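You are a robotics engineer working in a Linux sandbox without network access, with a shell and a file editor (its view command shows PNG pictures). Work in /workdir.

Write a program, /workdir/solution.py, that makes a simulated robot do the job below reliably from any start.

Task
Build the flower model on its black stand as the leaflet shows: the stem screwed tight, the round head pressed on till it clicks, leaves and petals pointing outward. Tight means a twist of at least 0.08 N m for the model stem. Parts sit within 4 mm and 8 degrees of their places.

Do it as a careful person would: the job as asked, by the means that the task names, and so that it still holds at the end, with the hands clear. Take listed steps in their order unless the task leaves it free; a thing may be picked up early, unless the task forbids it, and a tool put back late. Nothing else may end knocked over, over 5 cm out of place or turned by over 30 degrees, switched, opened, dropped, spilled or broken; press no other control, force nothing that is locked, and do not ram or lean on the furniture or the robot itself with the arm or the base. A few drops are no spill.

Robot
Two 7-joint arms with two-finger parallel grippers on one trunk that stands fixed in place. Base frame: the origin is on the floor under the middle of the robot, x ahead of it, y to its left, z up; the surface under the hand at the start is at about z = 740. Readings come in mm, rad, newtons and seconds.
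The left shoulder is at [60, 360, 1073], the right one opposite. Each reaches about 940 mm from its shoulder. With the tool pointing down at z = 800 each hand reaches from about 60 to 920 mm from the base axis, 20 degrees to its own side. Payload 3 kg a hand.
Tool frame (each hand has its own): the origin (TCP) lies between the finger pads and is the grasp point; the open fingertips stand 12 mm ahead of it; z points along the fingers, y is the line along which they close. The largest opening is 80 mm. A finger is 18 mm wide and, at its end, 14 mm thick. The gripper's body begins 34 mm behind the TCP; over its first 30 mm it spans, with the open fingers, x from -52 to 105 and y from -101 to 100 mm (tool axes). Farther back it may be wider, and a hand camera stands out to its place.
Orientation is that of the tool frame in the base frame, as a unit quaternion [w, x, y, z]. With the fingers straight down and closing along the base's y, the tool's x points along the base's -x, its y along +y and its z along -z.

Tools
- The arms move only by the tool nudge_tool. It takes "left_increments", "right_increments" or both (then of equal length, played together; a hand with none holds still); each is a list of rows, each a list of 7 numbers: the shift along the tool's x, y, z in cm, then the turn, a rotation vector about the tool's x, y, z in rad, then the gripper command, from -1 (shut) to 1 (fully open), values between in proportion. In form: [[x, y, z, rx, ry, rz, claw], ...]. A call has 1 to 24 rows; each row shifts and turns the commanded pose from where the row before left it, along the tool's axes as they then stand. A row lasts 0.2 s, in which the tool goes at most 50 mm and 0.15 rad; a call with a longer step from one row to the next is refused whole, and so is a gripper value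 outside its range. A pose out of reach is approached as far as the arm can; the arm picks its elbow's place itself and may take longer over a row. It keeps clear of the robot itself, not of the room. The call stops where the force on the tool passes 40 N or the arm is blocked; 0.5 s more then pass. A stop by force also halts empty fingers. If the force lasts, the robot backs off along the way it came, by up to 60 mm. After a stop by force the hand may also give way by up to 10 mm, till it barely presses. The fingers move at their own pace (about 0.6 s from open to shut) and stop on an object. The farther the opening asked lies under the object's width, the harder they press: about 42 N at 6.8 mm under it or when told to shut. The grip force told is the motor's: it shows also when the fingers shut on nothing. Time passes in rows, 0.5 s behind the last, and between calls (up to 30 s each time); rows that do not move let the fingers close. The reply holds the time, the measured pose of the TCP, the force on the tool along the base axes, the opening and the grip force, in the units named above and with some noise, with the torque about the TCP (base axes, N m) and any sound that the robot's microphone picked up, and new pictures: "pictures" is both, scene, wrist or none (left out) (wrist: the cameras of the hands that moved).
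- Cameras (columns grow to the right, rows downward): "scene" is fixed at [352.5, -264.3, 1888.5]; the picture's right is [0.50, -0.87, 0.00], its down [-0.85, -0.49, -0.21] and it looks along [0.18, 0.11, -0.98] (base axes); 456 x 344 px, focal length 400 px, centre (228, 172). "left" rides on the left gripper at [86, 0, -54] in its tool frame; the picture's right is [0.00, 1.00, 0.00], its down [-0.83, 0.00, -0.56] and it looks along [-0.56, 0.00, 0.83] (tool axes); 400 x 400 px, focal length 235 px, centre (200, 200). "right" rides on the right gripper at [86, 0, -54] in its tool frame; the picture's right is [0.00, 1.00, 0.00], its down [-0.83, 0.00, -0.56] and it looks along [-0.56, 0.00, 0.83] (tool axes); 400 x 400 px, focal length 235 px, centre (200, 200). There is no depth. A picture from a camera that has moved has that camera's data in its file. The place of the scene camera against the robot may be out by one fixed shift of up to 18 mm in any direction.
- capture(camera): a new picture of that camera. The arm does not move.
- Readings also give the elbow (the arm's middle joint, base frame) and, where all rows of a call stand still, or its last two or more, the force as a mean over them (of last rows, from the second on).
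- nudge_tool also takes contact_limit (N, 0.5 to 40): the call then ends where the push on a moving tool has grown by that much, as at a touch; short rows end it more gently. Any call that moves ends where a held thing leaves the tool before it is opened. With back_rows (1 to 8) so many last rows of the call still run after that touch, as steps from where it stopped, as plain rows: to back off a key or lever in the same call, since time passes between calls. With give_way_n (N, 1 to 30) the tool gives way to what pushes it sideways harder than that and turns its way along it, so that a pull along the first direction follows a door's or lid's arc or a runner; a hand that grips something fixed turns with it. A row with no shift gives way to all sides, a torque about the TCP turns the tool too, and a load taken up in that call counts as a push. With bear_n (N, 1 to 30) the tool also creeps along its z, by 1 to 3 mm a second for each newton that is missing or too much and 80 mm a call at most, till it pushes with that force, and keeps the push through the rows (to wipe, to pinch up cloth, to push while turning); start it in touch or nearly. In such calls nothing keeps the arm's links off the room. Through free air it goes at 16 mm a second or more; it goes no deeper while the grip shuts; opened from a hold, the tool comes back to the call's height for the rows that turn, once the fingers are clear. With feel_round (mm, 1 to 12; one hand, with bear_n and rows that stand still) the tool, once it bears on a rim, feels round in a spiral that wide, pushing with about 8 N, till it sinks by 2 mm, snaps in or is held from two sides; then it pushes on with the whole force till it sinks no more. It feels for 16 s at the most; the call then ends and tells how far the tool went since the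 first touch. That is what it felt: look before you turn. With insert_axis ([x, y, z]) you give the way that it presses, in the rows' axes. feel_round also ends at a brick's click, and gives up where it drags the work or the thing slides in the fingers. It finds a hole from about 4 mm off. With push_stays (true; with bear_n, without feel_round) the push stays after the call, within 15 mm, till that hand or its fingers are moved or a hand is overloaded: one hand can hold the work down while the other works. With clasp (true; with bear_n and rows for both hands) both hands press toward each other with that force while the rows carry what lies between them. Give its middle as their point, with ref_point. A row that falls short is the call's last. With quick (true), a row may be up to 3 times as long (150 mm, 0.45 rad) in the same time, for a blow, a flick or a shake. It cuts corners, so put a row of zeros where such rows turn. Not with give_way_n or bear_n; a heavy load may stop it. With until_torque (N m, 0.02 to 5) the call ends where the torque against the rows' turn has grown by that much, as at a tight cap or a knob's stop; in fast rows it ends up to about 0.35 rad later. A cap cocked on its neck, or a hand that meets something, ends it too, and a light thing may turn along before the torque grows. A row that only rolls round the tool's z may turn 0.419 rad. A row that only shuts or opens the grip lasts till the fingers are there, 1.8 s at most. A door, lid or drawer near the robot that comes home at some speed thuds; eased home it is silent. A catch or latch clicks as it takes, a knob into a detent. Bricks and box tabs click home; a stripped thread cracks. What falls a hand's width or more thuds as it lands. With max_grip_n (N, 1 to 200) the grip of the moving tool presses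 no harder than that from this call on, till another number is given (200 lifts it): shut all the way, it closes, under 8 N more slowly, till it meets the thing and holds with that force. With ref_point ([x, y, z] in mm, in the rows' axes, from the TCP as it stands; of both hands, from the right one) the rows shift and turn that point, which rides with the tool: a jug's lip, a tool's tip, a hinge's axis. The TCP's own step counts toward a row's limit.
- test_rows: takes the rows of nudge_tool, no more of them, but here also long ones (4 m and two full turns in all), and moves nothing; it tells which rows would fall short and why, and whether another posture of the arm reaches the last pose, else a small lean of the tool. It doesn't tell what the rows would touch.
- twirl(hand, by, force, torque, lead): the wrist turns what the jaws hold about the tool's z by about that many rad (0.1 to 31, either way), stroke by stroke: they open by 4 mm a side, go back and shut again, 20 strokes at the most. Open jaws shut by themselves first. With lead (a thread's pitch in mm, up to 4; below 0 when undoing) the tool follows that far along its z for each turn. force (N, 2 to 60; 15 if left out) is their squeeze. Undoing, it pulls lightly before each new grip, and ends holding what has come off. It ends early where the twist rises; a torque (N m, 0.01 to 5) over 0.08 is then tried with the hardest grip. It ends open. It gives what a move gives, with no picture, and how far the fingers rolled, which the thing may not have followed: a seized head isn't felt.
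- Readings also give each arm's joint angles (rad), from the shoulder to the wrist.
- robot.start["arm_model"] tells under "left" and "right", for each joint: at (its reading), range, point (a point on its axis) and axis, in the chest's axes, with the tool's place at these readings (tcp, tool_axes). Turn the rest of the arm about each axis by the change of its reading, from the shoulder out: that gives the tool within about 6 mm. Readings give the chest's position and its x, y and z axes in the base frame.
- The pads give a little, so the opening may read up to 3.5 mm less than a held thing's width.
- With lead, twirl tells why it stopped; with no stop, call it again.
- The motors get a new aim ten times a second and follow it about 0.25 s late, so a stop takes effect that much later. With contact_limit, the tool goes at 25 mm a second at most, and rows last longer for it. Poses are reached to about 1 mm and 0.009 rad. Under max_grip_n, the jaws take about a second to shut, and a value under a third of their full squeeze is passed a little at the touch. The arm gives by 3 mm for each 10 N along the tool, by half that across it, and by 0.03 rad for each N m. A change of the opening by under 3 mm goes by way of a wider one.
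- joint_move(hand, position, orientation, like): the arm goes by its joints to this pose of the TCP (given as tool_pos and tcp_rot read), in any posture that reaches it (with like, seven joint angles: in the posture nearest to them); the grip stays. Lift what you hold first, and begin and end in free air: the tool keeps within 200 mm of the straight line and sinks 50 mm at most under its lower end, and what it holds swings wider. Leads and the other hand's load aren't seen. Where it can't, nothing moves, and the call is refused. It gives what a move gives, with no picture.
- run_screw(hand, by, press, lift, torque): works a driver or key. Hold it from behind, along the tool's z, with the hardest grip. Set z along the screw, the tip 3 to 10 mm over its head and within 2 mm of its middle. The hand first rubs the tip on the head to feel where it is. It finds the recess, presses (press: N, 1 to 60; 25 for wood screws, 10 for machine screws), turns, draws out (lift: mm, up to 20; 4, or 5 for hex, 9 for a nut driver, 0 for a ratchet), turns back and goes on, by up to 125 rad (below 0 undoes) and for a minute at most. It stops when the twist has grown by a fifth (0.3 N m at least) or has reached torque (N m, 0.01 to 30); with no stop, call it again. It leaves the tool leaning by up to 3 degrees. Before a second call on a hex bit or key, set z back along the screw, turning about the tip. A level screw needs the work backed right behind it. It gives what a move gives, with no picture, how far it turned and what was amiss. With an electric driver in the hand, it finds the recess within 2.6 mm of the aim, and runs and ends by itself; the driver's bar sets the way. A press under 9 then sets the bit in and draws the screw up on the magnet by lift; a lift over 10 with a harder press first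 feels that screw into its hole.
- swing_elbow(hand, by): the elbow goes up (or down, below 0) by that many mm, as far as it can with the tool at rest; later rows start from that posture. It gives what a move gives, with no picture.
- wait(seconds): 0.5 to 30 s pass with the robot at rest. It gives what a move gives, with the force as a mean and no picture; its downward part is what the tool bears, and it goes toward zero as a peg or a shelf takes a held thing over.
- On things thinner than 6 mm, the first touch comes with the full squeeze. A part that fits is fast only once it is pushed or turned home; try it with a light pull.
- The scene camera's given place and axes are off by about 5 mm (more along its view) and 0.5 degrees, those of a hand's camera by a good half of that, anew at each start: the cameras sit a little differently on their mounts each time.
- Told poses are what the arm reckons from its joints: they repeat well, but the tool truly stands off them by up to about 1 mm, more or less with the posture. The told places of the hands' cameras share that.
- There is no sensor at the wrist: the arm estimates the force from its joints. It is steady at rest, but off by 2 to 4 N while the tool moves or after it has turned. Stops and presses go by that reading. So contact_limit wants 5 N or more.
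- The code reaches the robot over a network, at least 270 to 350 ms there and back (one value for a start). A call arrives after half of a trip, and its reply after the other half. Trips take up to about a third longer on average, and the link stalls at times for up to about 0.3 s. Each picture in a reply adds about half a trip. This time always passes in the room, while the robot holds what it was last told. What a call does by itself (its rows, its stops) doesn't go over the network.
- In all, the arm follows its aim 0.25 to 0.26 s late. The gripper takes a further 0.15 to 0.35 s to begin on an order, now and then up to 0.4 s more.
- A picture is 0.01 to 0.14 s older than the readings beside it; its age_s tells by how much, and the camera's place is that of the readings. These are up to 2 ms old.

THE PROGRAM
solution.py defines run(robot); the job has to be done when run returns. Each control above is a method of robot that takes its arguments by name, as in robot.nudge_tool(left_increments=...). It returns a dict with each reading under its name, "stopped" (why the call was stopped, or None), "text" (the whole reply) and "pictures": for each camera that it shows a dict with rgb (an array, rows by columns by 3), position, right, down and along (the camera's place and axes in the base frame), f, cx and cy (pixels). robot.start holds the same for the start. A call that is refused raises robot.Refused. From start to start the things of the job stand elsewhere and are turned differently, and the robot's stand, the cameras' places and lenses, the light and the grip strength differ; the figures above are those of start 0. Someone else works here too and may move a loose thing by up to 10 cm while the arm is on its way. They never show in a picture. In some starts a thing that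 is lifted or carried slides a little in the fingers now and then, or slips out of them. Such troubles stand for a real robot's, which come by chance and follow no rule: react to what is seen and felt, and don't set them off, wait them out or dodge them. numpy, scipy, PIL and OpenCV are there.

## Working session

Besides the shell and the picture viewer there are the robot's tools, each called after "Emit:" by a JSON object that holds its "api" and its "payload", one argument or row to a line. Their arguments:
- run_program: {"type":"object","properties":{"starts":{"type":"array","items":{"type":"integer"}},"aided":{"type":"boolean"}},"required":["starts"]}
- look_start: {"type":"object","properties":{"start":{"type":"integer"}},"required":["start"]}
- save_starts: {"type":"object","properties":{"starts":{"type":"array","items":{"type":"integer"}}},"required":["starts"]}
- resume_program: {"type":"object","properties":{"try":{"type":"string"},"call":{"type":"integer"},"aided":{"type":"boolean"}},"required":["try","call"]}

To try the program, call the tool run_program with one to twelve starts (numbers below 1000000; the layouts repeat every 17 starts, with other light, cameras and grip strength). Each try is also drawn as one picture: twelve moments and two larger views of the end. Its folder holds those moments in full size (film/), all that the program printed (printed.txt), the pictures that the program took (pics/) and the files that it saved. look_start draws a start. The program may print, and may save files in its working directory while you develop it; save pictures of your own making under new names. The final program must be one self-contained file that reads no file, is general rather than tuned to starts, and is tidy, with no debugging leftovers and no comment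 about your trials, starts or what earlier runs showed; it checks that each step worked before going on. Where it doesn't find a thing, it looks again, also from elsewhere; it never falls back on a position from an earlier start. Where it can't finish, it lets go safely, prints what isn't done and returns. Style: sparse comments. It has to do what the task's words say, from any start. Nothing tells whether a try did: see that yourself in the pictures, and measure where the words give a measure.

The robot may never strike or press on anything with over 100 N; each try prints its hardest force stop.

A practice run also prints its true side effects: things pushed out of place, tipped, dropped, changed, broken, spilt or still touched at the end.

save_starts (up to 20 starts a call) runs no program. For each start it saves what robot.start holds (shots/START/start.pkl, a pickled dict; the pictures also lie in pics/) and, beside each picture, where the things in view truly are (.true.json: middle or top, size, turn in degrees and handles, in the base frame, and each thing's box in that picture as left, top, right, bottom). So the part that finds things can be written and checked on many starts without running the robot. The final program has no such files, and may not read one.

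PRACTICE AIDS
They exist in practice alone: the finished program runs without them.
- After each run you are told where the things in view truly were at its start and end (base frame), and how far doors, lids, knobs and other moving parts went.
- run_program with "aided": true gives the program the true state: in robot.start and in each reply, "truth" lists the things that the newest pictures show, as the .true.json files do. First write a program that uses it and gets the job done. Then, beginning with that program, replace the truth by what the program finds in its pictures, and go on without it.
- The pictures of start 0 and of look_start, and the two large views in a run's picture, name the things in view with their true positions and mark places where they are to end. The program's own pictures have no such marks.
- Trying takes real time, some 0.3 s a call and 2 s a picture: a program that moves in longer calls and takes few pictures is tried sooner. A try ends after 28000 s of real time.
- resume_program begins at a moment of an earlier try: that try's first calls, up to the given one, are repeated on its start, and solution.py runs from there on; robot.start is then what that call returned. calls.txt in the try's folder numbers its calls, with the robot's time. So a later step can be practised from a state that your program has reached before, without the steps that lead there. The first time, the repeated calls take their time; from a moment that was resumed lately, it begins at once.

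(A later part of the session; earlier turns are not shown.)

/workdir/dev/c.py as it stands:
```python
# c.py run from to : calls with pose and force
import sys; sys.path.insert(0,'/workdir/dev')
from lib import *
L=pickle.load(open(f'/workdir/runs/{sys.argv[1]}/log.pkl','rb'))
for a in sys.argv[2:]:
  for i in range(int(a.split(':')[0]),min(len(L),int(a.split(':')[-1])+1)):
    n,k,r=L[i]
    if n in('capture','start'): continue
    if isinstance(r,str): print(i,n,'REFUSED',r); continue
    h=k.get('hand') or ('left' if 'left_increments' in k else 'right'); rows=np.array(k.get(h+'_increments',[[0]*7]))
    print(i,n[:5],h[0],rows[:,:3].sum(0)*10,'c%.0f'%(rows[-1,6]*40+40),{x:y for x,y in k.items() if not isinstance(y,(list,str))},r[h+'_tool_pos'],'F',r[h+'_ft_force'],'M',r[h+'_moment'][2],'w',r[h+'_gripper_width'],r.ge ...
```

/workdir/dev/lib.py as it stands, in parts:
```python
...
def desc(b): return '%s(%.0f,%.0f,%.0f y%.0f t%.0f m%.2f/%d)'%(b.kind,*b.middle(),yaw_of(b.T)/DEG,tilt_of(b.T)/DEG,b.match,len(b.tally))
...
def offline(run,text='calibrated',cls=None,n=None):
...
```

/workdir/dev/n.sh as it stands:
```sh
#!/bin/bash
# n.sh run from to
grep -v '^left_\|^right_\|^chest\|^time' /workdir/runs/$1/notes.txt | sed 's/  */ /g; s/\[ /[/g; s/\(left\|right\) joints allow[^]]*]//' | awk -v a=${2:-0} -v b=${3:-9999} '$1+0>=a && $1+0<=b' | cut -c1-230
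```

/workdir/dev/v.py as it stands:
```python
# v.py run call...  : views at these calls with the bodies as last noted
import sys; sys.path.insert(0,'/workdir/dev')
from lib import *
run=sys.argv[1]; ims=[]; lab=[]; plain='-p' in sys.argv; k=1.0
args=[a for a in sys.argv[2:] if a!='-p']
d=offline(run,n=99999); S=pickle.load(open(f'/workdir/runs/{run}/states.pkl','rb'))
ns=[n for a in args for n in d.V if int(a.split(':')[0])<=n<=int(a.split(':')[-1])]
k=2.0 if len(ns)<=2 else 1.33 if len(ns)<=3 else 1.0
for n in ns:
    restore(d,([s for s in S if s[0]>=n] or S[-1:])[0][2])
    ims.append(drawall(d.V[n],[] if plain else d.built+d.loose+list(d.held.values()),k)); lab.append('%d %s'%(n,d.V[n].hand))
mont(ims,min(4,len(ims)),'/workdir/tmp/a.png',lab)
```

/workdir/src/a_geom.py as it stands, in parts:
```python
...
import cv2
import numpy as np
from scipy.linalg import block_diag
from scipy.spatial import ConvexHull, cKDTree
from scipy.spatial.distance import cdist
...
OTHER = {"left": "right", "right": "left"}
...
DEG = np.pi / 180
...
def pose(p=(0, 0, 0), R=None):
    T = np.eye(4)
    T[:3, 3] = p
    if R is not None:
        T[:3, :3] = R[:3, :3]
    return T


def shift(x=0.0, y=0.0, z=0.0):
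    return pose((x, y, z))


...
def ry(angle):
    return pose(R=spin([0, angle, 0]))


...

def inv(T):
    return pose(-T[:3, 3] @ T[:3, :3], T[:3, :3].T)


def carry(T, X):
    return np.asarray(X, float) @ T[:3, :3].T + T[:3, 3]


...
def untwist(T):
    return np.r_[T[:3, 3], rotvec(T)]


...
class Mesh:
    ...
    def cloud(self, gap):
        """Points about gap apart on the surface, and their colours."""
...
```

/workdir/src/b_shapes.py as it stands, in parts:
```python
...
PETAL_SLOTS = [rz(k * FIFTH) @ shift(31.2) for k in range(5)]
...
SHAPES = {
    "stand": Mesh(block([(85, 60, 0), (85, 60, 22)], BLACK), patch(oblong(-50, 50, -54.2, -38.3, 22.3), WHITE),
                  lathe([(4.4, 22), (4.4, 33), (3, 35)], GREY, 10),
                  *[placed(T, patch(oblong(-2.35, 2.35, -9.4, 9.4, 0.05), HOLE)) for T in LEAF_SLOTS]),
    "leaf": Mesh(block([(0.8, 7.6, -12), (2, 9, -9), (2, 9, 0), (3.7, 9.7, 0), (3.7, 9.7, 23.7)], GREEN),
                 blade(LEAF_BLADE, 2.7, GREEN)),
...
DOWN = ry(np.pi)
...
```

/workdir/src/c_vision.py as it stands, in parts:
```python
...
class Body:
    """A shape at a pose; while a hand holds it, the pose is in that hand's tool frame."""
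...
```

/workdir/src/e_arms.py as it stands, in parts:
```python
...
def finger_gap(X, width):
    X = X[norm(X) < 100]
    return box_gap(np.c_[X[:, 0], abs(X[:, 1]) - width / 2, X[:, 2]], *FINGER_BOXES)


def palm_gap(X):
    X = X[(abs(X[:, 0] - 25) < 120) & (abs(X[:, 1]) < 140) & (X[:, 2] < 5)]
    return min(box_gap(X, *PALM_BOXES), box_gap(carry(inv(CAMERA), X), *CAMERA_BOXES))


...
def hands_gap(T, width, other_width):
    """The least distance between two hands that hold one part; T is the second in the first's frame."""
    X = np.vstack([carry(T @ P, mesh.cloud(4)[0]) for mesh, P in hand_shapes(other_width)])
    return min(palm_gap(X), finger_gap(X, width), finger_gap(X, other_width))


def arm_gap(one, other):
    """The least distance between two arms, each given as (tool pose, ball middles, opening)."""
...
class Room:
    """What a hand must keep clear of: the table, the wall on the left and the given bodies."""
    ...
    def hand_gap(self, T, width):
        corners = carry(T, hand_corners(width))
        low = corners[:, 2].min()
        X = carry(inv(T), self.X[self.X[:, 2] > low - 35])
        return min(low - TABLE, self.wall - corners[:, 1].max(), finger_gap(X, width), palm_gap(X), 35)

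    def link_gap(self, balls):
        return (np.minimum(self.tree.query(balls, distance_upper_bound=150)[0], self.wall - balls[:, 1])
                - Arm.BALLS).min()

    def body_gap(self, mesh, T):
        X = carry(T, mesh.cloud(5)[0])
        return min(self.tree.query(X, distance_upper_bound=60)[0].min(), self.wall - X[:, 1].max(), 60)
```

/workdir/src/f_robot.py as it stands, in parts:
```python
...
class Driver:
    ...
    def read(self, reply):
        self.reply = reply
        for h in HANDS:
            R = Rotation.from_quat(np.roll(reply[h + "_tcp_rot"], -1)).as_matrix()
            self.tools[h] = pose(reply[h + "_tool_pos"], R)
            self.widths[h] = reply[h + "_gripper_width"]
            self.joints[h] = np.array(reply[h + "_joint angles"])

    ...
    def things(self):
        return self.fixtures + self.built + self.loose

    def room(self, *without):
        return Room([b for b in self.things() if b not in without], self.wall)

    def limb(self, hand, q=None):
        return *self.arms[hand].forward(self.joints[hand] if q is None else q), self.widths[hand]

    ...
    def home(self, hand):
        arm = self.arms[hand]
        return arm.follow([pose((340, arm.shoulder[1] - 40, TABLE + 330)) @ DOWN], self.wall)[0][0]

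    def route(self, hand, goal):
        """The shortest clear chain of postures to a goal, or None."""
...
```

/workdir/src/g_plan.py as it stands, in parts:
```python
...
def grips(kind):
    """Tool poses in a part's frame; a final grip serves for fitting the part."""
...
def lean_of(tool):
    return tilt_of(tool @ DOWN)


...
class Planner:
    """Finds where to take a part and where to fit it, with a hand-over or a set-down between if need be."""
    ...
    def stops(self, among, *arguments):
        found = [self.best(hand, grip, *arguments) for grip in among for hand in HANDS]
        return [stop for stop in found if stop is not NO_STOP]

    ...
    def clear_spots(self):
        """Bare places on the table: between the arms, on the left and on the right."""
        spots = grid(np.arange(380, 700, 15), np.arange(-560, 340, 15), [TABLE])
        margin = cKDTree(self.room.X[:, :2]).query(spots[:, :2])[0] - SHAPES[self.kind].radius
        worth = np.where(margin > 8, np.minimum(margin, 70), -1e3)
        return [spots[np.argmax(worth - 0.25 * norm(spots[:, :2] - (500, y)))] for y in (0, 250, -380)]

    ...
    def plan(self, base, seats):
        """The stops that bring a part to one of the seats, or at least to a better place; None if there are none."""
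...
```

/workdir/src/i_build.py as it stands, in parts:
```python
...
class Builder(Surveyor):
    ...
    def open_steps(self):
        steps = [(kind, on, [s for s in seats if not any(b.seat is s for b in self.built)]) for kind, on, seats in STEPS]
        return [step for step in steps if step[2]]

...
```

```bash
cd /workdir && python - <<'EOF'
p='src/a_geom.py'; s=open(p).read()
s=s.replace('''def inv(T):
    return pose(-T[:3, 3] @ T[:3, :3], T[:3, :3].T)


''','')
s=s.replace("import numpy as np\n","import numpy as np\nfrom numpy.linalg import inv\n")
open(p,'w').write(s)
EOF
python dev/c.py 009_start36 235:245; dev/n.sh 009_start36 237 300 | cut -c1-250| head -24; grep -h "STOP\|SOUND\|REFUSED" runs/009_*/notes.txt | cut -d' ' -f2- | sed 's/[0-9.]\+/N/g' | sort | uniq -c
cat > tmp/a.py <<'EOF'
import sys; sys.path.insert(0,'dev')
from lib import *
for s in (34,35,36,38,41):
    d=offline(f'009_start{s}'); print(s,d.wall,' '.join(desc(b) for b in d.things() if b.kind in('stem','head','leaflet') or b.match<0.7 and b.kind!='stamen'), len(d.loose))
EOF
python tmp/a.py; python dev/v.py 009_start35 429:436
```

```text
235 nudge r [ 0.1   0.23 40.64] c24 {'contact_limit': 14} [756.8, -596.9, 807.4] F [-0.2, -0.5, 1.2] M -0.07 w 23.9  
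237 nudge r [ 0.17  0.12 20.08] c24 {'contact_limit': 14} [763.8, -597.4, 788.9] F [-0.8, 0.6, -1.3] M 0.01 w 23.9  
238 nudge r [0. 0. 0.] c0 {} [763.8, -597.4, 788.8] F [-1.0, 0.7, -1.1] M -0.01 w 13.5  
239 nudge r [-16.77   0.02 -47.1 ] c0 {} [763.6, -597.3, 839.1] F [0.3, 0.0, -1.4] M -0.11 w 4.4  
243 joint l [0 0 0] c40 {} [780.6, 138.3, 972.1] F [-1.0, -0.1, -0.8] M 0.05 w 79.8  stopped (right hand): the held thing left the tool; the commanded pose is now the measured
244 joint l [0 0 0] c40 {} [730.1, 90.0, 984.3] F [-0.5, 0.5, -1.0] M -0.06 w 79.8  
239 496s TROUBLE the right hand does not hold the part as it should
240 496s in hand 0.05 430 [6.9 -0.74 18.1 -0.17 0.36 2.7 ]
243 STOP stopped (right hand): the held thing left the tool; the commanded pose is now the measured one
251 514s seated leaf 1.89 2.24 0.86 1.22 4.76
251 514s seated leaf 3.31 3.81 0.90 1.49 4.70
251 514s seated sepal 1.51 1.85 0.90 0.89 0.41
271 544s resurvey [('stigma', 445.0, -227.0, 746.0, 87, 0.95), ('stamen', 693.0, -303.0, 787.0, 1, 0.72), ('head', 763.0, -616.0, 768.0, 1, 0.95)]
271 544s PLAN head [('right', 0.0, 18), ('right', 5.7, 20)] LAY
273 552s in hand 0.07 374 [-1.62 -1.25 0.66 -3.03 -0.31 8.27]
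280 564s PLAN head [('right', 1.0, 19), ('right', 0.9, 20)] 
282 568s look 0.97 1.00 339 341 [0.25 -0.34 0.25 -0.19 -0.17 0.29]
284 570s look 0.98 1.00 420 424 [0.11 -0.11 0.29 0.21 -0.15 0.03]
288 579s watch 0.53 0.00
291 582s in hand 0.86 509 [-0.04 -0.25 -0.28 -0.41 -0.29 -0.19]
291 582s measure [[323, 358, 111, 151], [255, 256, 187, 194], [31, 41, 37, 44]] grip [-0.03 -0.27 -0.3 -0.4 -0.31 -0.17]
291 582s off [-0.05 2.03 57.93 -0.16 0.36 0.15] gap 23.30
295 588s in hand 0.89 501 [0.1 -0.3 -0.42 -0.43 -0.3 -0.19]
295 588s measure [[326, 360, 121, 141], [285, 291, 186, 193], [60, 68, 30, 39]] grip [0.05 -0.3 -0.38 -0.41 -0.32 -0.14]
295 588s off [0.04 0.34 17.76 0.03 -0.2 0.16] gap 23.24
297 591s lined [-0.11 0.46 15.16 0.03 -0.2 0.16]
298 593s down [-0.19 0.11 0.76 0.03 -0.2 0.16]
299 SOUND snap
299 596s pressed -0.24
      5 REFUSED joint_move it found no way there; nothing moved
      4 SOUND snap
      2 STOP stopped (left hand): the force on the tool passed its limit at N N (the readings are from after the stop); the commanded pose is now the measured one
      1 STOP stopped (right hand): the held thing left the tool; the commanded pose is now the measured one
      2 STOP stopped in row N (left hand): it sank and bears again, or is held from two sides; the commanded pose is now the measured one
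      6 STOP stopped in row N (left hand): the force on the tool changed by as much as was asked; the commanded pose now lies on the row's line, as far along as the tool got
      1 STOP stopped in row N (left hand): the force on the tool passed its limit at N N (the readings are from after the stop); the commanded pose is now the measured one
      3 STOP stopped in row N (right hand): the force on the tool changed by as much as was asked; the commanded pose now lies on the row's line, as far along as the tool got
      4 STOP the twist at the wrist rose to the torque asked for
34 534.0 leaflet(924,-149,872 y-3 t0 m0.00/0) rack(590,211,748 y0 t0 m0.00/0) board(646,-368,749 y170 t0 m0.00/0) stand(610,-90,758 y-90 t0 m0.00/0) leaf(566,342,751 y-77 t18 m0.00/0) pod(613,-493,778 y10 t0 m0.00/0) sepal(727,-398,766 y36 t0 m0.00/0) leaf(736,379,742 y-97 t28 m0.00/0) stem(803,-310,750 y-167 t93 m0.00/0) petal(386,91,742 y80 t37 m0.00/0) petal(452,-41,743 y-128 t37 m0.00/0) petal(516,96,752 y53 t28 m0.00/0) petal(775,-14,743 y-91 t37 m0.00/0) petal(772,67,743 y177 t37 m0.00/0) head(517,-590,767 y14 t0 m0.00/0) stigma(686,-567,747 y-96 t84 m0.00/0) 17
35 550.0 leaflet(968,-161,872 y2 t0 m0.00/0) rack(639,211,749 y0 t0 m0.00/0) board(675,-376,749 y7 t0 m0.00/0) stand(577,-82,759 y-68 t0 m0.00/0) stem(637,-592,750 y16 t93 m0.00/0) pod(708,-180,759 y-2 t0 m0.00/0) sepal(773,-287,761 y-11 t25 m0.00/0) leaf(750,216,771 y-0 t5 m0.00/0) leaf(802,343,742 y-111 t27 m0.00/0) petal(477,132,743 y26 t37 m0.00/0) petal(623,246,780 y-0 t4 m0.00/0) petal(475,397,744 y19 t38 m0.00/0) petal(733,28,743 y-104 t37 m0.00/0) petal(825,-11,743 y101 t37 m0.00/0) head(819,-476,769 y8 t13 m0.00/0) stigma(485,-327,747 y-103 t86 m0.00/0) 17
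36 550.0 leaflet(1035,-184,872 y0 t0 m0.00/0) rack(690,211,749 y0 t0 m0.00/0) board(758,-419,749 y-5 t0 m0.00/0) stand(783,-17,758 y-0 t0 m0.00/0) pod(531,-194,760 y67 t0 m0.00/0) stem(723,-203,794 y55 t0 m0.00/0) leaf(838,117,742 y96 t27 m0.00/0) leaf(846,372,742 y70 t28 m0.00/0) sepal(853,-356,766 y41 t1 m0.00/0) petal(573,408,744 y73 t38 m0.00/0) petal(574,270,753 y-27 t28 m0.00/0) petal(505,-40,743 y-22 t37 m0.00/0) petal(646,129,752 y-4 t28 m0.00/0) petal(739,-138,743 y0 t38 m0.00/0) head(765,-599,768 y68 t0 m0.00/0) stigma(444,-228,747 y4 t86 m0.00/0) 17
38 544.0 leaflet(970,7,872 y-5 t0 m0.00/0) rack(640,211,748 y0 t0 m0.00/0) board(649,-394,749 y-2 t0 m0.00/0) stand(696,-11,759 y-174 t0 m0.00/0) leaf(439,-57,742 y159 t27 m0.00/0) stem(525,-170,793 y7 t0 m0.00/0) sepal(725,-294,766 y4 t0 m0.00/0) leaf(821,329,742 y-26 t28 m0.00/0) pod(825,-263,759 y30 t0 m0.00/0) petal(571,335,752 y-92 t28 m0.00/0) petal(410,68,743 y107 t38 m0.00/0) petal(624,246,780 y0 t4 m0.00/0) petal(797,140,743 y-54 t38 m0.00/0) petal(802,-149,743 y-91 t37 m0.00/0) head(683,-566,769 y50 t6 m0.00/0) stigma(458,-325,747 y163 t86 m0.00/0) 17
41 542.0 leaflet(915,-84,872 y7 t0 m0.00/0) rack(595,252,749 y2 t0 m0.00/0) board(581,-388,749 y1 t0 m0.00/0) stand(583,-72,759 y-101 t0 m0.00/0) pod(541,-238,759 y54 t1 m0.00/0) stem(576,-356,812 y33 t0 m0.00/0) sepal(690,-267,759 y29 t24 m0.00/0) leaf(739,379,742 y-70 t28 m0.00/0) leaf(843,224,742 y34 t28 m0.00/0) petal(578,287,780 y2 t4 m0.00/0) petal(395,48,743 y154 t38 m0.00/0) petal(548,210,752 y-6 t28 m0.00/0) petal(734,-28,743 y120 t37 m0.00/0) petal(555,406,753 y-118 t28 m0.00/0) head(739,-141,767 y24 t0 m0.00/0) stigma(634,-576,748 y-89 t86 m0.00/0) 17
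```

View /workdir/tmp/a.png

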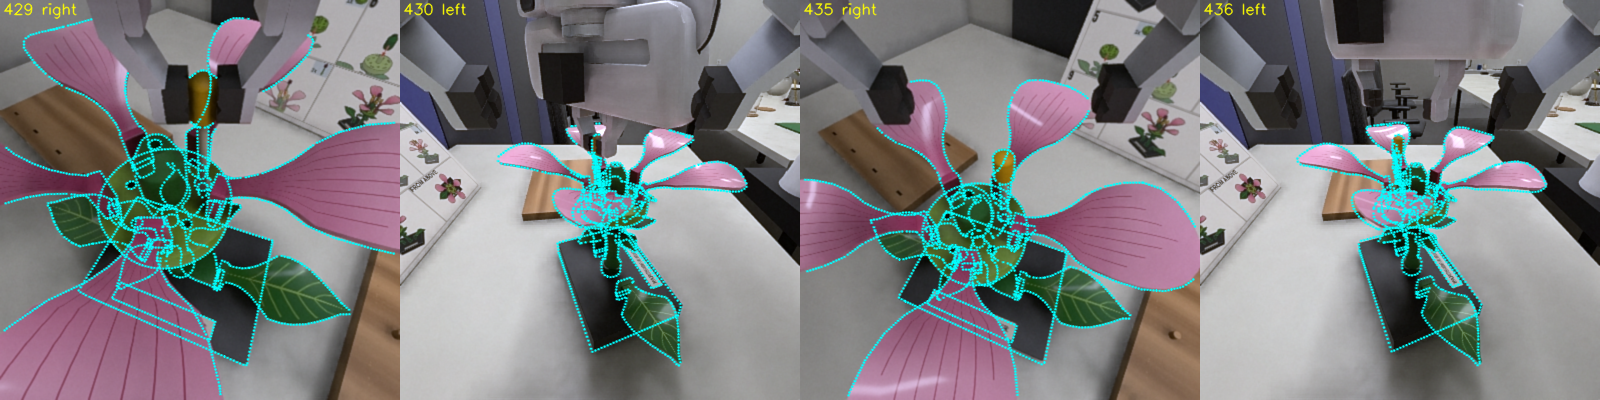

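```bash
cd /workdir && cat > tmp/a.py <<'EOF'
import sys; sys.path.insert(0,'dev')
from lib import *
def orth(d):
    for b in d.things():
        u,s,vt=np.linalg.svd(b.T[:3,:3]); 
        if abs(s-1).max()>1e-3 and b.kind=='stand': print('scale',s)
        b.T[:3,:3]=u@vt
for run,n in (('009_start34',129),('009_start41',421),('009_start36',None)):
    d=offline(run,'TROUBLE no petal',cls=Builder,n=n); orth(d)
    kind,on,seats=d.open_steps()[0]; base=next(b for b in d.built if b.kind==on)
    seats = sorted(seats, key=lambda seat: -(base.T @ seat)[0, 3])[:1]
    P=Planner(d,kind); puts=P.stops([g for g in P.grips if g.final], [((base, s), base.T @ s) for s in seats], P.fitting)
    print(run,kind,[desc(b) for b in d.loose if b.kind==kind],len(P.takes),len(puts),P.clear_spots())
    if kind=='stem':
        print([(s.hand,round(s.cost,1),round(lean_of(s.grip.T)/DEG),s.grip.T[2,3].round()) for s in P.takes])
        print([(round(lean_of(g.T)/DEG),g.T[2,3].round(),g.T[2,0].round(1)) for g in grips('stem')])
        for a in P.takes:
            print(hands_gap(inv(a.grip.T)@puts[0].grip.T,18,18),end=' ')
    st=P.plan(base,seats); print(st and [(s.hand,round(s.cost,1)) for s in st])
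EOF
python tmp/a.py;  dev/n.sh 009_start41 422 600 | grep -v "seated\|in hand\|measure" | cut -c1-200 | head -30; grep -B1 -A1 REFUSED runs/009*/notes.txt | cut -c1-170
```

```text
009_start34 stem ['stem(803,-310,750 y-168 t94 m0.00/0)'] 0 2 [array([ 410., -215.,  740.]), array([380., 280., 740.]), array([ 425., -350.,  740.])]
[]
[(0, np.float64(78.0), np.float64(-0.0)), (40, np.float64(71.0), np.float64(0.6)), (40, np.float64(71.0), np.float64(-0.6)), (50, np.float64(71.0), np.float64(0.8)), (50, np.float64(71.0), np.float64(-0.8)), (60, np.float64(70.0), np.float64(0.9)), (60, np.float64(70.0), np.float64(-0.9)), (60, np.float64(38.0), np.float64(0.9)), (60, np.float64(38.0), np.float64(-0.9)), (75, np.float64(37.0), np.float64(1.0)), (75, np.float64(37.0), np.float64(-1.0)), (90, np.float64(36.0), np.float64(1.0)), (90, np.float64(36.0), np.float64(-1.0)), (105, np.float64(35.0), np.float64(1.0)), (105, np.float64(35.0), np.float64(-1.0)), (120, np.float64(34.0), np.float64(0.9)), (120, np.float64(34.0), np.float64(-0.9)), (135, np.float64(34.0), np.float64(0.7)), (135, np.float64(34.0), np.float64(-0.7))]
None
scale [1. 1. 1.]
009_start41 petal ['petal(734,-28,743 y120 t37 m0.00/0)'] 0 32 [array([395., -35., 740.]), array([380., 250., 740.]), array([ 380., -380.,  740.])]
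None
009_start36 petal ['petal(573,408,743 y73 t37 m0.00/0)', 'petal(574,270,753 y-27 t28 m0.00/0)', 'petal(646,129,752 y-4 t28 m0.00/0)', 'petal(739,-138,742 y-0 t37 m0.00/0)'] 70 0 [array([500.,  -5., 740.]), array([380., 325., 740.]), array([ 500., -380.,  740.])]
None
458 859s resurvey [('stamen', 506.0, -367.0, 786.0, 0, 0.8), ('stamen', 506.0, -411.0, 786.0, 0, 0.8), ('stamen', 507.0, -455.0, 787.0, 0, 0.72)]
458 859s PLAN pod [('left', 0.8, 7), ('left', 0.5, 7)] 
461 873s look 0.55 0.90 55 58 [0.36 -0.21 -0.54 1.24 0.32 0.06]
463 876s look 0.50 0.88 70 93 [-0.35 0.01 0.3 -0.58 -0.32 -0.57]
463 876s TROUBLE the pod is not where it was
502 936s resurvey [('stamen', 506.0, -367.0, 786.0, 0, 0.78), ('stamen', 506.0, -411.0, 786.0, 0, 0.79), ('stamen', 507.0, -455.0, 787.0, 0, 0.74)]
502 936s PLAN pod [('right', 2.1, 7), ('right', 0.5, 9)] 
505 949s look 0.65 0.89 59 65 [-0.42 -0.62 0.22 1.81 0.52 0.01]
507 951s look 0.65 0.87 101 105 [-0.51 0.1 0.2 -0.57 -0.56 0.08]
511 958s watch 0.55 0.00
514 962s off [0.57 6.4 35.73 3.26 0.68 -2.96] gap 1.74
518 965s off [0.52 -0.41 24.41 -0.31 -0.43 -1.2 ] gap 0.86
520 968s lined [0.14 -0.49 21.93 -0.3 0.06 -0.22]
521 971s down [-0.06 0.19 4.27 0.02 -0.11 -0.22]
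522 973s pressed -0.80
524 973s TROUBLE the stand is not where it was
544 1011s TROUBLE the stand was not found again
561 1042s TROUBLE the stand was not found again
runs/009_start35/notes.txt-378 693s look 0.59 0.60 142 163 [-0.47  0.4   0.29 -0.13 -0.28 -0.  ]
runs/009_start35/notes.txt:382 REFUSED joint_move it found no way there; nothing moved
runs/009_start35/notes.txt:383 REFUSED joint_move it found no way there; nothing moved
runs/009_start35/notes.txt:386 REFUSED joint_move it found no way there; nothing moved
runs/009_start35/notes.txt-389 712s watch 0.56 0.56
--
runs/009_start36/notes.txt-147 272s look 0.64 0.89 166 196 [ 0.26 -0.08 -0.83 -0.08  0.26  0.02]
runs/009_start36/notes.txt:151 REFUSED joint_move it found no way there; nothing moved
runs/009_start36/notes.txt-153 286s watch 0.81 0.81
--
runs/009_start38/notes.txt-273 547s look 0.98 0.98 193 228 [ 0.22  0.37 -0.02 -0.18 -0.39 -0.04]
runs/009_start38/notes.txt:277 REFUSED joint_move it found no way there; nothing moved
runs/009_start38/notes.txt-280 562s watch 0.71 0.65
```

```bash
cd /workdir && cat > tmp/a.py <<'EOF'
import sys; sys.path.insert(0,'dev')
from lib import *
H=shift(500,0,889)
for sag in (2,3.5):
  for nb in ((1,2,3,4),):
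    R=Room([Body('head',H),Body('pod',H)]+[Body('petal',H@PETAL_SLOTS[k]@ry(sag*DEG)) for k in nb],900)
    print('sag',sag)
    for z in (22,24,26,28):
        o=[]
        for lean in range(-50,41,10):
            G=shift(z=z)@ry(lean*DEG)@DOWN@shift(z=-3.5); T=H@PETAL_SLOTS[0]@G
            X=carry(inv(T),R.X)
            o.append('%d:%.1f/%.1f/%.0f'%(lean,palm_gap(X),finger_gap(X,20.4),palm_gap(carry(inv(G),SHAPES['petal'].cloud(2)[0]))))
        print(z,' '.join(o))
T=H@PETAL_SLOTS[0]@shift(z=24)@DOWN@shift(z=-3.5); X=carry(inv(T),R.X); X=X[abs(X[:,0])<19]; print(X[np.argsort(X[:,2])[:4]])
d=offline('009_start36','TROUBLE no petal',cls=Builder)
for b in d.built[1:]: print(b.kind,untwist(inv(b.base.T@b.seat)@b.T)*[1,1,1,57,57,57])
for run,n in (('009_start35',382),('009_start36',151),('009_start38',277)):
    L=pickle.load(open(f'runs/{run}/log.pkl','rb')); h=L[n][1]['hand']
    print(run,h,np.array(L[n-1][2][h+'_joint angles']),L[n-1][2][h+'_tool_pos'],'->',np.array(L[n][1]['like']),np.array(L[n][1]['position']))
EOF
python tmp/a.py; python dev/c.py 009_start41 425:457 | grep -B1 -A1 "limit at" | cut -c1-200; grep -n -B3 "limit at" runs/009_start41/notes.txt | cut -c1-150
```

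```text
sag 2
22 -50:-4.9/-1.1/34 -40:-5.0/0.5/34 -30:-5.0/2.4/34 -20:-4.6/4.6/30 -10:-1.6/6.4/23 0:1.8/6.8/12 10:-2.4/5.6/1 20:-5.0/4.8/-7 30:-4.9/4.0/-12 40:-5.0/3.6/-13
24 -50:-4.9/0.1/35 -40:-5.0/1.9/35 -30:-4.9/4.1/36 -20:-3.4/6.2/32 -10:0.1/6.7/25 0:3.7/6.8/14 10:-0.8/5.6/3 20:-4.2/4.6/-6 30:-5.0/3.9/-12 40:-4.9/3.9/-11
26 -50:-5.0/1.6/36 -40:-5.0/3.7/37 -30:-4.6/5.8/38 -20:-2.1/6.8/33 -10:1.4/7.0/27 0:5.7/6.8/16 10:0.6/5.7/5 20:-2.4/4.6/-4 30:-4.0/4.1/-12 40:-4.3/4.1/-11
28 -50:-4.6/3.4/38 -40:-4.4/5.4/38 -30:-3.4/7.0/39 -20:-0.9/7.4/35 -10:3.4/7.4/29 0:7.6/6.8/18 10:2.5/5.5/7 20:-0.5/4.7/-3 30:-2.2/4.4/-11 40:-2.8/5.2/-12
sag 3.5
22 -50:-4.9/-1.2/34 -40:-5.0/0.6/34 -30:-5.0/2.4/34 -20:-3.1/4.6/30 -10:0.2/6.5/23 0:3.7/6.8/12 10:-1.0/5.7/1 20:-4.5/4.9/-7 30:-5.0/3.9/-12 40:-5.0/3.7/-13
24 -50:-5.0/0.4/35 -40:-4.9/1.9/35 -30:-4.8/4.2/36 -20:-2.2/6.2/32 -10:1.8/6.8/25 0:5.7/6.8/14 10:0.9/5.7/3 20:-2.6/4.6/-6 30:-4.3/4.0/-12 40:-4.7/3.8/-11
26 -50:-4.6/1.6/36 -40:-4.5/3.8/37 -30:-3.1/6.0/38 -20:-1.1/6.8/33 -10:3.5/7.2/27 0:7.6/6.8/16 10:2.5/5.6/5 20:-0.8/4.6/-4 30:-2.6/4.1/-12 40:-3.2/4.0/-11
28 -50:-3.3/3.4/38 -40:-2.9/5.7/38 -30:-1.8/7.0/39 -20:0.8/7.5/35 -10:5.3/7.5/29 0:9.6/6.8/18 10:4.5/5.5/7 20:1.1/4.7/-3 30:-0.8/4.3/-11 40:-1.6/5.1/-12
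[[  18.3   110.63  -28.74]
 [  17.35  106.54  -28.47]
 [  16.2  -110.4   -28.31]
 [  15.55  111.14  -28.28]]
leaf [ 0.19 -0.23  1.02 -0.21  4.33 -0.83]
leaf [ 0.61  0.18  0.91 -2.72  5.93  0.39]
stem [-0.3   0.08  0.3  -0.05 -0.06  0.01]
sepal [ 0.24 -0.52  1.16  0.12 -0.07 -0.07]
head [-0.07 -0.56 -0.94  0.14  1.    0.33]
pod [ 0.55  0.41 -0.18  0.68 -0.4   0.2 ]
petal [0.83 0.2  0.67 0.27 3.13 0.25]
009_start35 left [0.43 1.22 0.05 0.95 1.06 0.5  1.44] [829.5, -42.2, 820.8] -> [ 0.61  0.19  0.13  1.42 -0.06  1.36 -2.95] [ 550.02  -65.71 1244.9 ]
009_start36 left [0.3  1.11 0.02 1.08 0.58 0.65 1.59] [841.0, 75.4, 818.6] -> [ 0.5   1.03  0.01  1.05 -0.    1.06 -2.64] [739.01 -16.97 843.15]
009_start38 left [0.6  0.32 0.22 2.42 1.72 0.14 0.97] [419.4, 38.6, 820.8] -> [ 0.63  0.35 -0.04  1.63  0.21  1.11 -1.27] [ 598.63  -40.82 1066.05]
19-68 139s PLAN leaf [('left', 3.4, 14), ('left', 0.5, 20)] 
20-71 145s look 0.93 1.00 176 182 [ 1.02 -0.63  0.8   0.18 -0.44 -0.27]
21-73 148s look 0.75 0.96 131 190 [-0.03 -0.07 -0.42  0.    0.07 -0.02]
22:75 STOP stopped in row 1 (left hand): the force on the tool passed its limit at 40 N (the readings are from after the stop); the commanded pose is 
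--
224-545 1011s in hand 0.96 133 [-0.1  -0.02  0.    0.35 -0.   -1.49]
225-561 1042s TROUBLE the stand was not found again
226-562 1042s in hand 0.97 132 [-0.17  0.02  0.08  0.14  0.14 -0.25]
227:565 STOP stopped (left hand): the force on the tool passed its limit at 45 N (the readings are from after the stop); the commanded pose is now the
228:566 STOP stopped (left hand): the force on the tool passed its limit at 44 N (the readings are from after the stop); the commanded pose is now the
```

View /workdir/runs/009_start41/film.png

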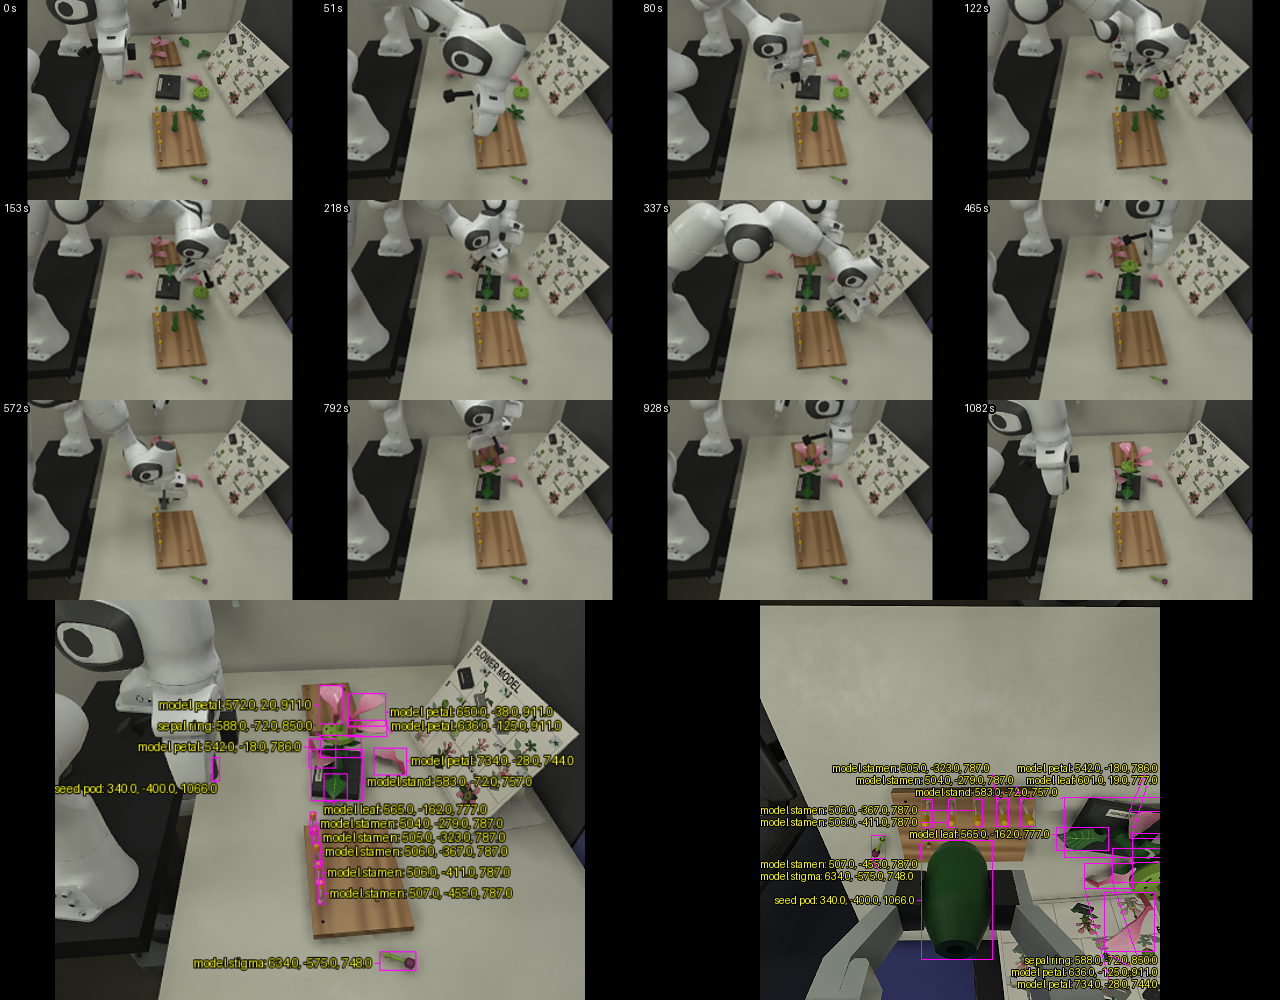

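```bash
cd /workdir && cat > dev/stats.py <<'EOF'
import sys,re,glob,collections,numpy as np
np.set_printoptions(precision=1,suppress=True,linewidth=170)
R=collections.defaultdict(lambda:collections.defaultdict(list))
vec=lambda t:[float(x) for x in re.findall(r'\[([^\[\]]*)\]',t)[-1].split()]
for f in sorted(sum([glob.glob(f'/workdir/runs/{a}*/notes.txt') for a in sys.argv[1:]],[])):
    kind=None; first=False
    for l in open(f):
        w=l.split()
        if len(w)<3: continue
        if w[2]=='PLAN': kind=w[3]; first=True; last='PLAN'
        if w[2]=='measure' and first: R[kind]['grip'].append(vec(l)[:5]); first=False
        if w[2]=='lined': R[kind]['lined'].append(vec(l)[:2])
        if w[2]=='down': R[kind]['down'].append(vec(l)[:3])
        if w[2]=='pressed' and len(w)==4: R[kind]['pressed'].append([float(w[3])])
        if w[2]=='felt' or w[2]=='pressed' and w[3]=='hard': print(f.split('/')[3],kind,l[:110].strip())
        if w[2]=='look': R[kind]['look'].append([10*float(w[3])/max(float(w[4]),.01),10*float(w[5])/max(float(w[6]),1)])
        if w[2]=='seated': R[w[3]]['seated'].append([10*float(w[4])/max(float(w[5]),.01),10*float(w[6]),float(w[7]),float(w[8])])
for k,v in R.items():
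    print(k,len(v['grip']),'; '.join('%s %s~%s'%(n,np.mean(x,0),np.std(x,0)) if n in('grip','lined','down') else '%s %s..%s'%(n,np.min(x,0),np.max(x,0)) for n,x in v.items() if x).replace('  ',' ').replace('[ ','['))
EOF
python dev/stats.py 009; python dev/c.py 009_start41 74:77; python dev/c.py 009_start36 148:150
cat > tmp/a.py <<'EOF'
import sys; sys.path.insert(0,'dev')
from lib import *
for n0,n in ((299,307),(399,407)):
    d=offline('009_start38',cls=Builder,n=n0)
    kind,on,seats=d.open_steps()[0]; base=next(b for b in d.built if b.kind==on); print(np.linalg.svd(base.T[:3,:3])[1])
    st=Planner(d,kind).plan(base,sorted(seats, key=lambda seat: -(base.T @ seat)[0, 3])[:1])
    d=offline('009_start38',cls=Builder,n=n); room=d.room(); h='right'
    for q in (d.joints[h],st[-1].q,d.home(h)):
        tool,balls,w=limb=d.limb(h,q); print(q,tool[:3,3],np.array([room.hand_gap(tool, w), room.link_gap(balls), arm_gap(limb, d.limb(OTHER[h])) - 15,room.body_gap(d.held[h].mesh, tool @ d.held[h].T)]))
    print(d.tools['left'][:3,3],d.route(h,st[-1].q),d.route(h,d.home(h)))
EOF
python tmp/a.py
```

```text
009_start35 petal 243 469s felt 1.29 left joints allow a turn about the tool's z of: [4.712, -1.571] / the left tool went since
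009_start36 leaf 164 302s felt -0.11 left joints allow a turn about the tool's z of: [1.222, -4.887] / the left tool went since
leaf 10 look [4.4 6.5]..[9.6 9.9]; grip [-0.2 0.1 -0.2 -0.1 -0.1]~[0.5 0.3 0.9 0.9 0.7]; lined [0.1 0. ]~[0.5 0.3]; down [0.2 0.3 1.8]~[0.5 0.1 3.2]; pressed [-0.1]..[11.3]; seated [5.5 7.1 0.5 3. ]..[9.5 9.9 6.3 7.2]
stem 4 look [6.8 6.9]..[8.5 9.7]; grip [-0.8 -0.1 0.8 -0.2 1.1]~[0.5 0.2 0.2 0.5 1.2]; lined [-0.1 -0. ]~[0.3 0.2]; down [0.6 -0.  4.4]~[0.2 0.3 0.3]; pressed [4.]..[4.7]; seated [8.5 9. 0.3 0.1]..[9. 9.7 0.4 0.1]
sepal 4 look [8.1 8. ]..[9.5 9.8]; grip [-2.1 -0.  0.6 1.4 -0.8]~[3.5 0.2 0.6 2.3 1.1]; lined [-0.1 -0.3]~[0.5 0.3]; down [-0.3 -0.1 0.9]~[0.2 0.2 0.3]; pressed [0.5]..[1.3]; seated [5.9 4.5 0.5 0.2]..[9.3 9.6 11.7 6. ]
head 4 look [9.7 9.7]..[9.9 10. ]; grip [0. -0.2 0.3 -0.2 0. ]~[0.1 0.1 0.5 0.2 0.3]; lined [-0.2 0.2]~[0.1 0.4]; down [-0.2 -0.3 0.5]~[0. 0.3 0.2]; pressed [-1.6]..[-0.2]; seated [8.8 9.2 0.4 0.2]..[9.7 9.7 1. 0.5]
pod 5 look [3.1 7.5]..[8.1 10. ]; grip [0.6 -0.2 -0.2 0.  0.2]~[0.5 0.1 0.5 0.6 1. ]; lined [-0.1 0.1]~[0.5 0.5]; down [0.1 0.1 1.3]~[0.2 0.3 1.5]; pressed [-0.8]..[0.5]; seated [4.2 7. 0.4 0.2]..[7.1 9.4 4.4 29.8]
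petal 16 look [9.7 6.5]..[10.  9.8]; grip [0.4 0. -0.7 -0.1 0.3]~[0.7 0.3 0.9 0.4 1.4]; lined [0.1 -0.1]~[0.3 0.3]; down [0.1 -0.1 1.9]~[0.3 0.3 3.6]; pressed [-0.4]..[12.6]; seated [8.8 5.2 0.2 1.6]..[9.9 9.6 13.4 5.1]
stamen 1 look [9.1 9.2]..[9.7 9.8]; grip [-1.3 -0.3 2.5 0.2 1.2]~[0. 0. 0. 0. 0.]; lined [0.5 0.5]~[0. 0.]; down [1. -0.1 0.6]~[0. 0. 0.]; pressed [0.3]..[0.3]; seated [6.9 7.3 1.8 21.4]..[6.9 7.3 5.8 29.8]
74 nudge l [-0.04 -0.07 19.58] c29 {'contact_limit': 14} [807.9, 198.4, 771.5] F [3.1, 0.2, -0.3] M -0.06 w 29.8  
75 nudge l [0. 0. 0.] c0 {} [808.1, 199.0, 773.2] F [0.2, 2.3, 0.0] M -0.04 w 19.4  stopped in row 1 (left hand): the force on the tool passed its limit at 40 N (the readings
76 nudge l [  6.69 -10.16 -48.5 ] c0 {} [807.8, 198.7, 822.8] F [1.5, 0.2, -1.5] M -0.08 w 19.3  
77 joint r [0 0 0] c40 {} [339.9, -400.1, 1069.7] F [1.0, -2.1, -0.6] M -0.02 w 80.0  
148 nudge l [ 0.24 -0.09 19.17] c29 {'contact_limit': 14} [840.1, 75.1, 768.6] F [-0.5, 0.2, 1.0] M -0.18 w 29.8  
149 nudge l [0. 0. 0.] c0 {} [840.1, 75.0, 769.4] F [0.7, -1.3, 0.2] M 0.05 w 19.5  
150 nudge l [ 23.    -8.8  -43.52] c0 {} [841.0, 75.4, 818.6] F [2.1, -1.3, -1.4] M -0.23 w 19.5  
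[1. 1. 1.]
[ 0.19  1.02  0.05  1.19  0.67  0.9  -1.74] [ 801.86 -116.77  822.53] [ 24.02  53.3  377.51  46.18]
[ 0.56  0.64 -0.05  1.38  0.16  1.1   1.6 ] [682.56  17.28 976.2 ] [ 35.   463.53 225.27  26.66]
[-0.16 -0.89  0.01  2.82  0.01  1.21 -0.15] [ 340.  -400.1 1070. ] [ 35.   750.21 423.43  60.  ]
[ 339.9  320.2 1070.6] None None
[1.04 1.03 1.  ]
[-0.12  0.24  0.02  2.36  0.01  0.53 -0.7 ] [ 571.86 -413.19  868.38] [ 35.   798.87 441.7   32.29]
[ 0.46  0.74  0.04  1.27 -0.04  1.12 -0.54] [721.36 -13.3  956.5 ] [ 18.19 478.89 248.58   0.87]
[-0.16 -0.89  0.01  2.82  0.01  1.21 -0.15] [ 340.  -400.1 1070. ] [ 35.   750.21 424.41  60.  ]
[ 340.1  319.8 1070.7] None [(np.float64(-0.1575307855649369), np.float64(-0.8890134384624613), np.float64(0.014274903836928095), np.float64(2.8224069028491043), np.float64(0.01185454714570966), np.float64(1.2081726390408), np.float64(-0.15273999999998633))]
```

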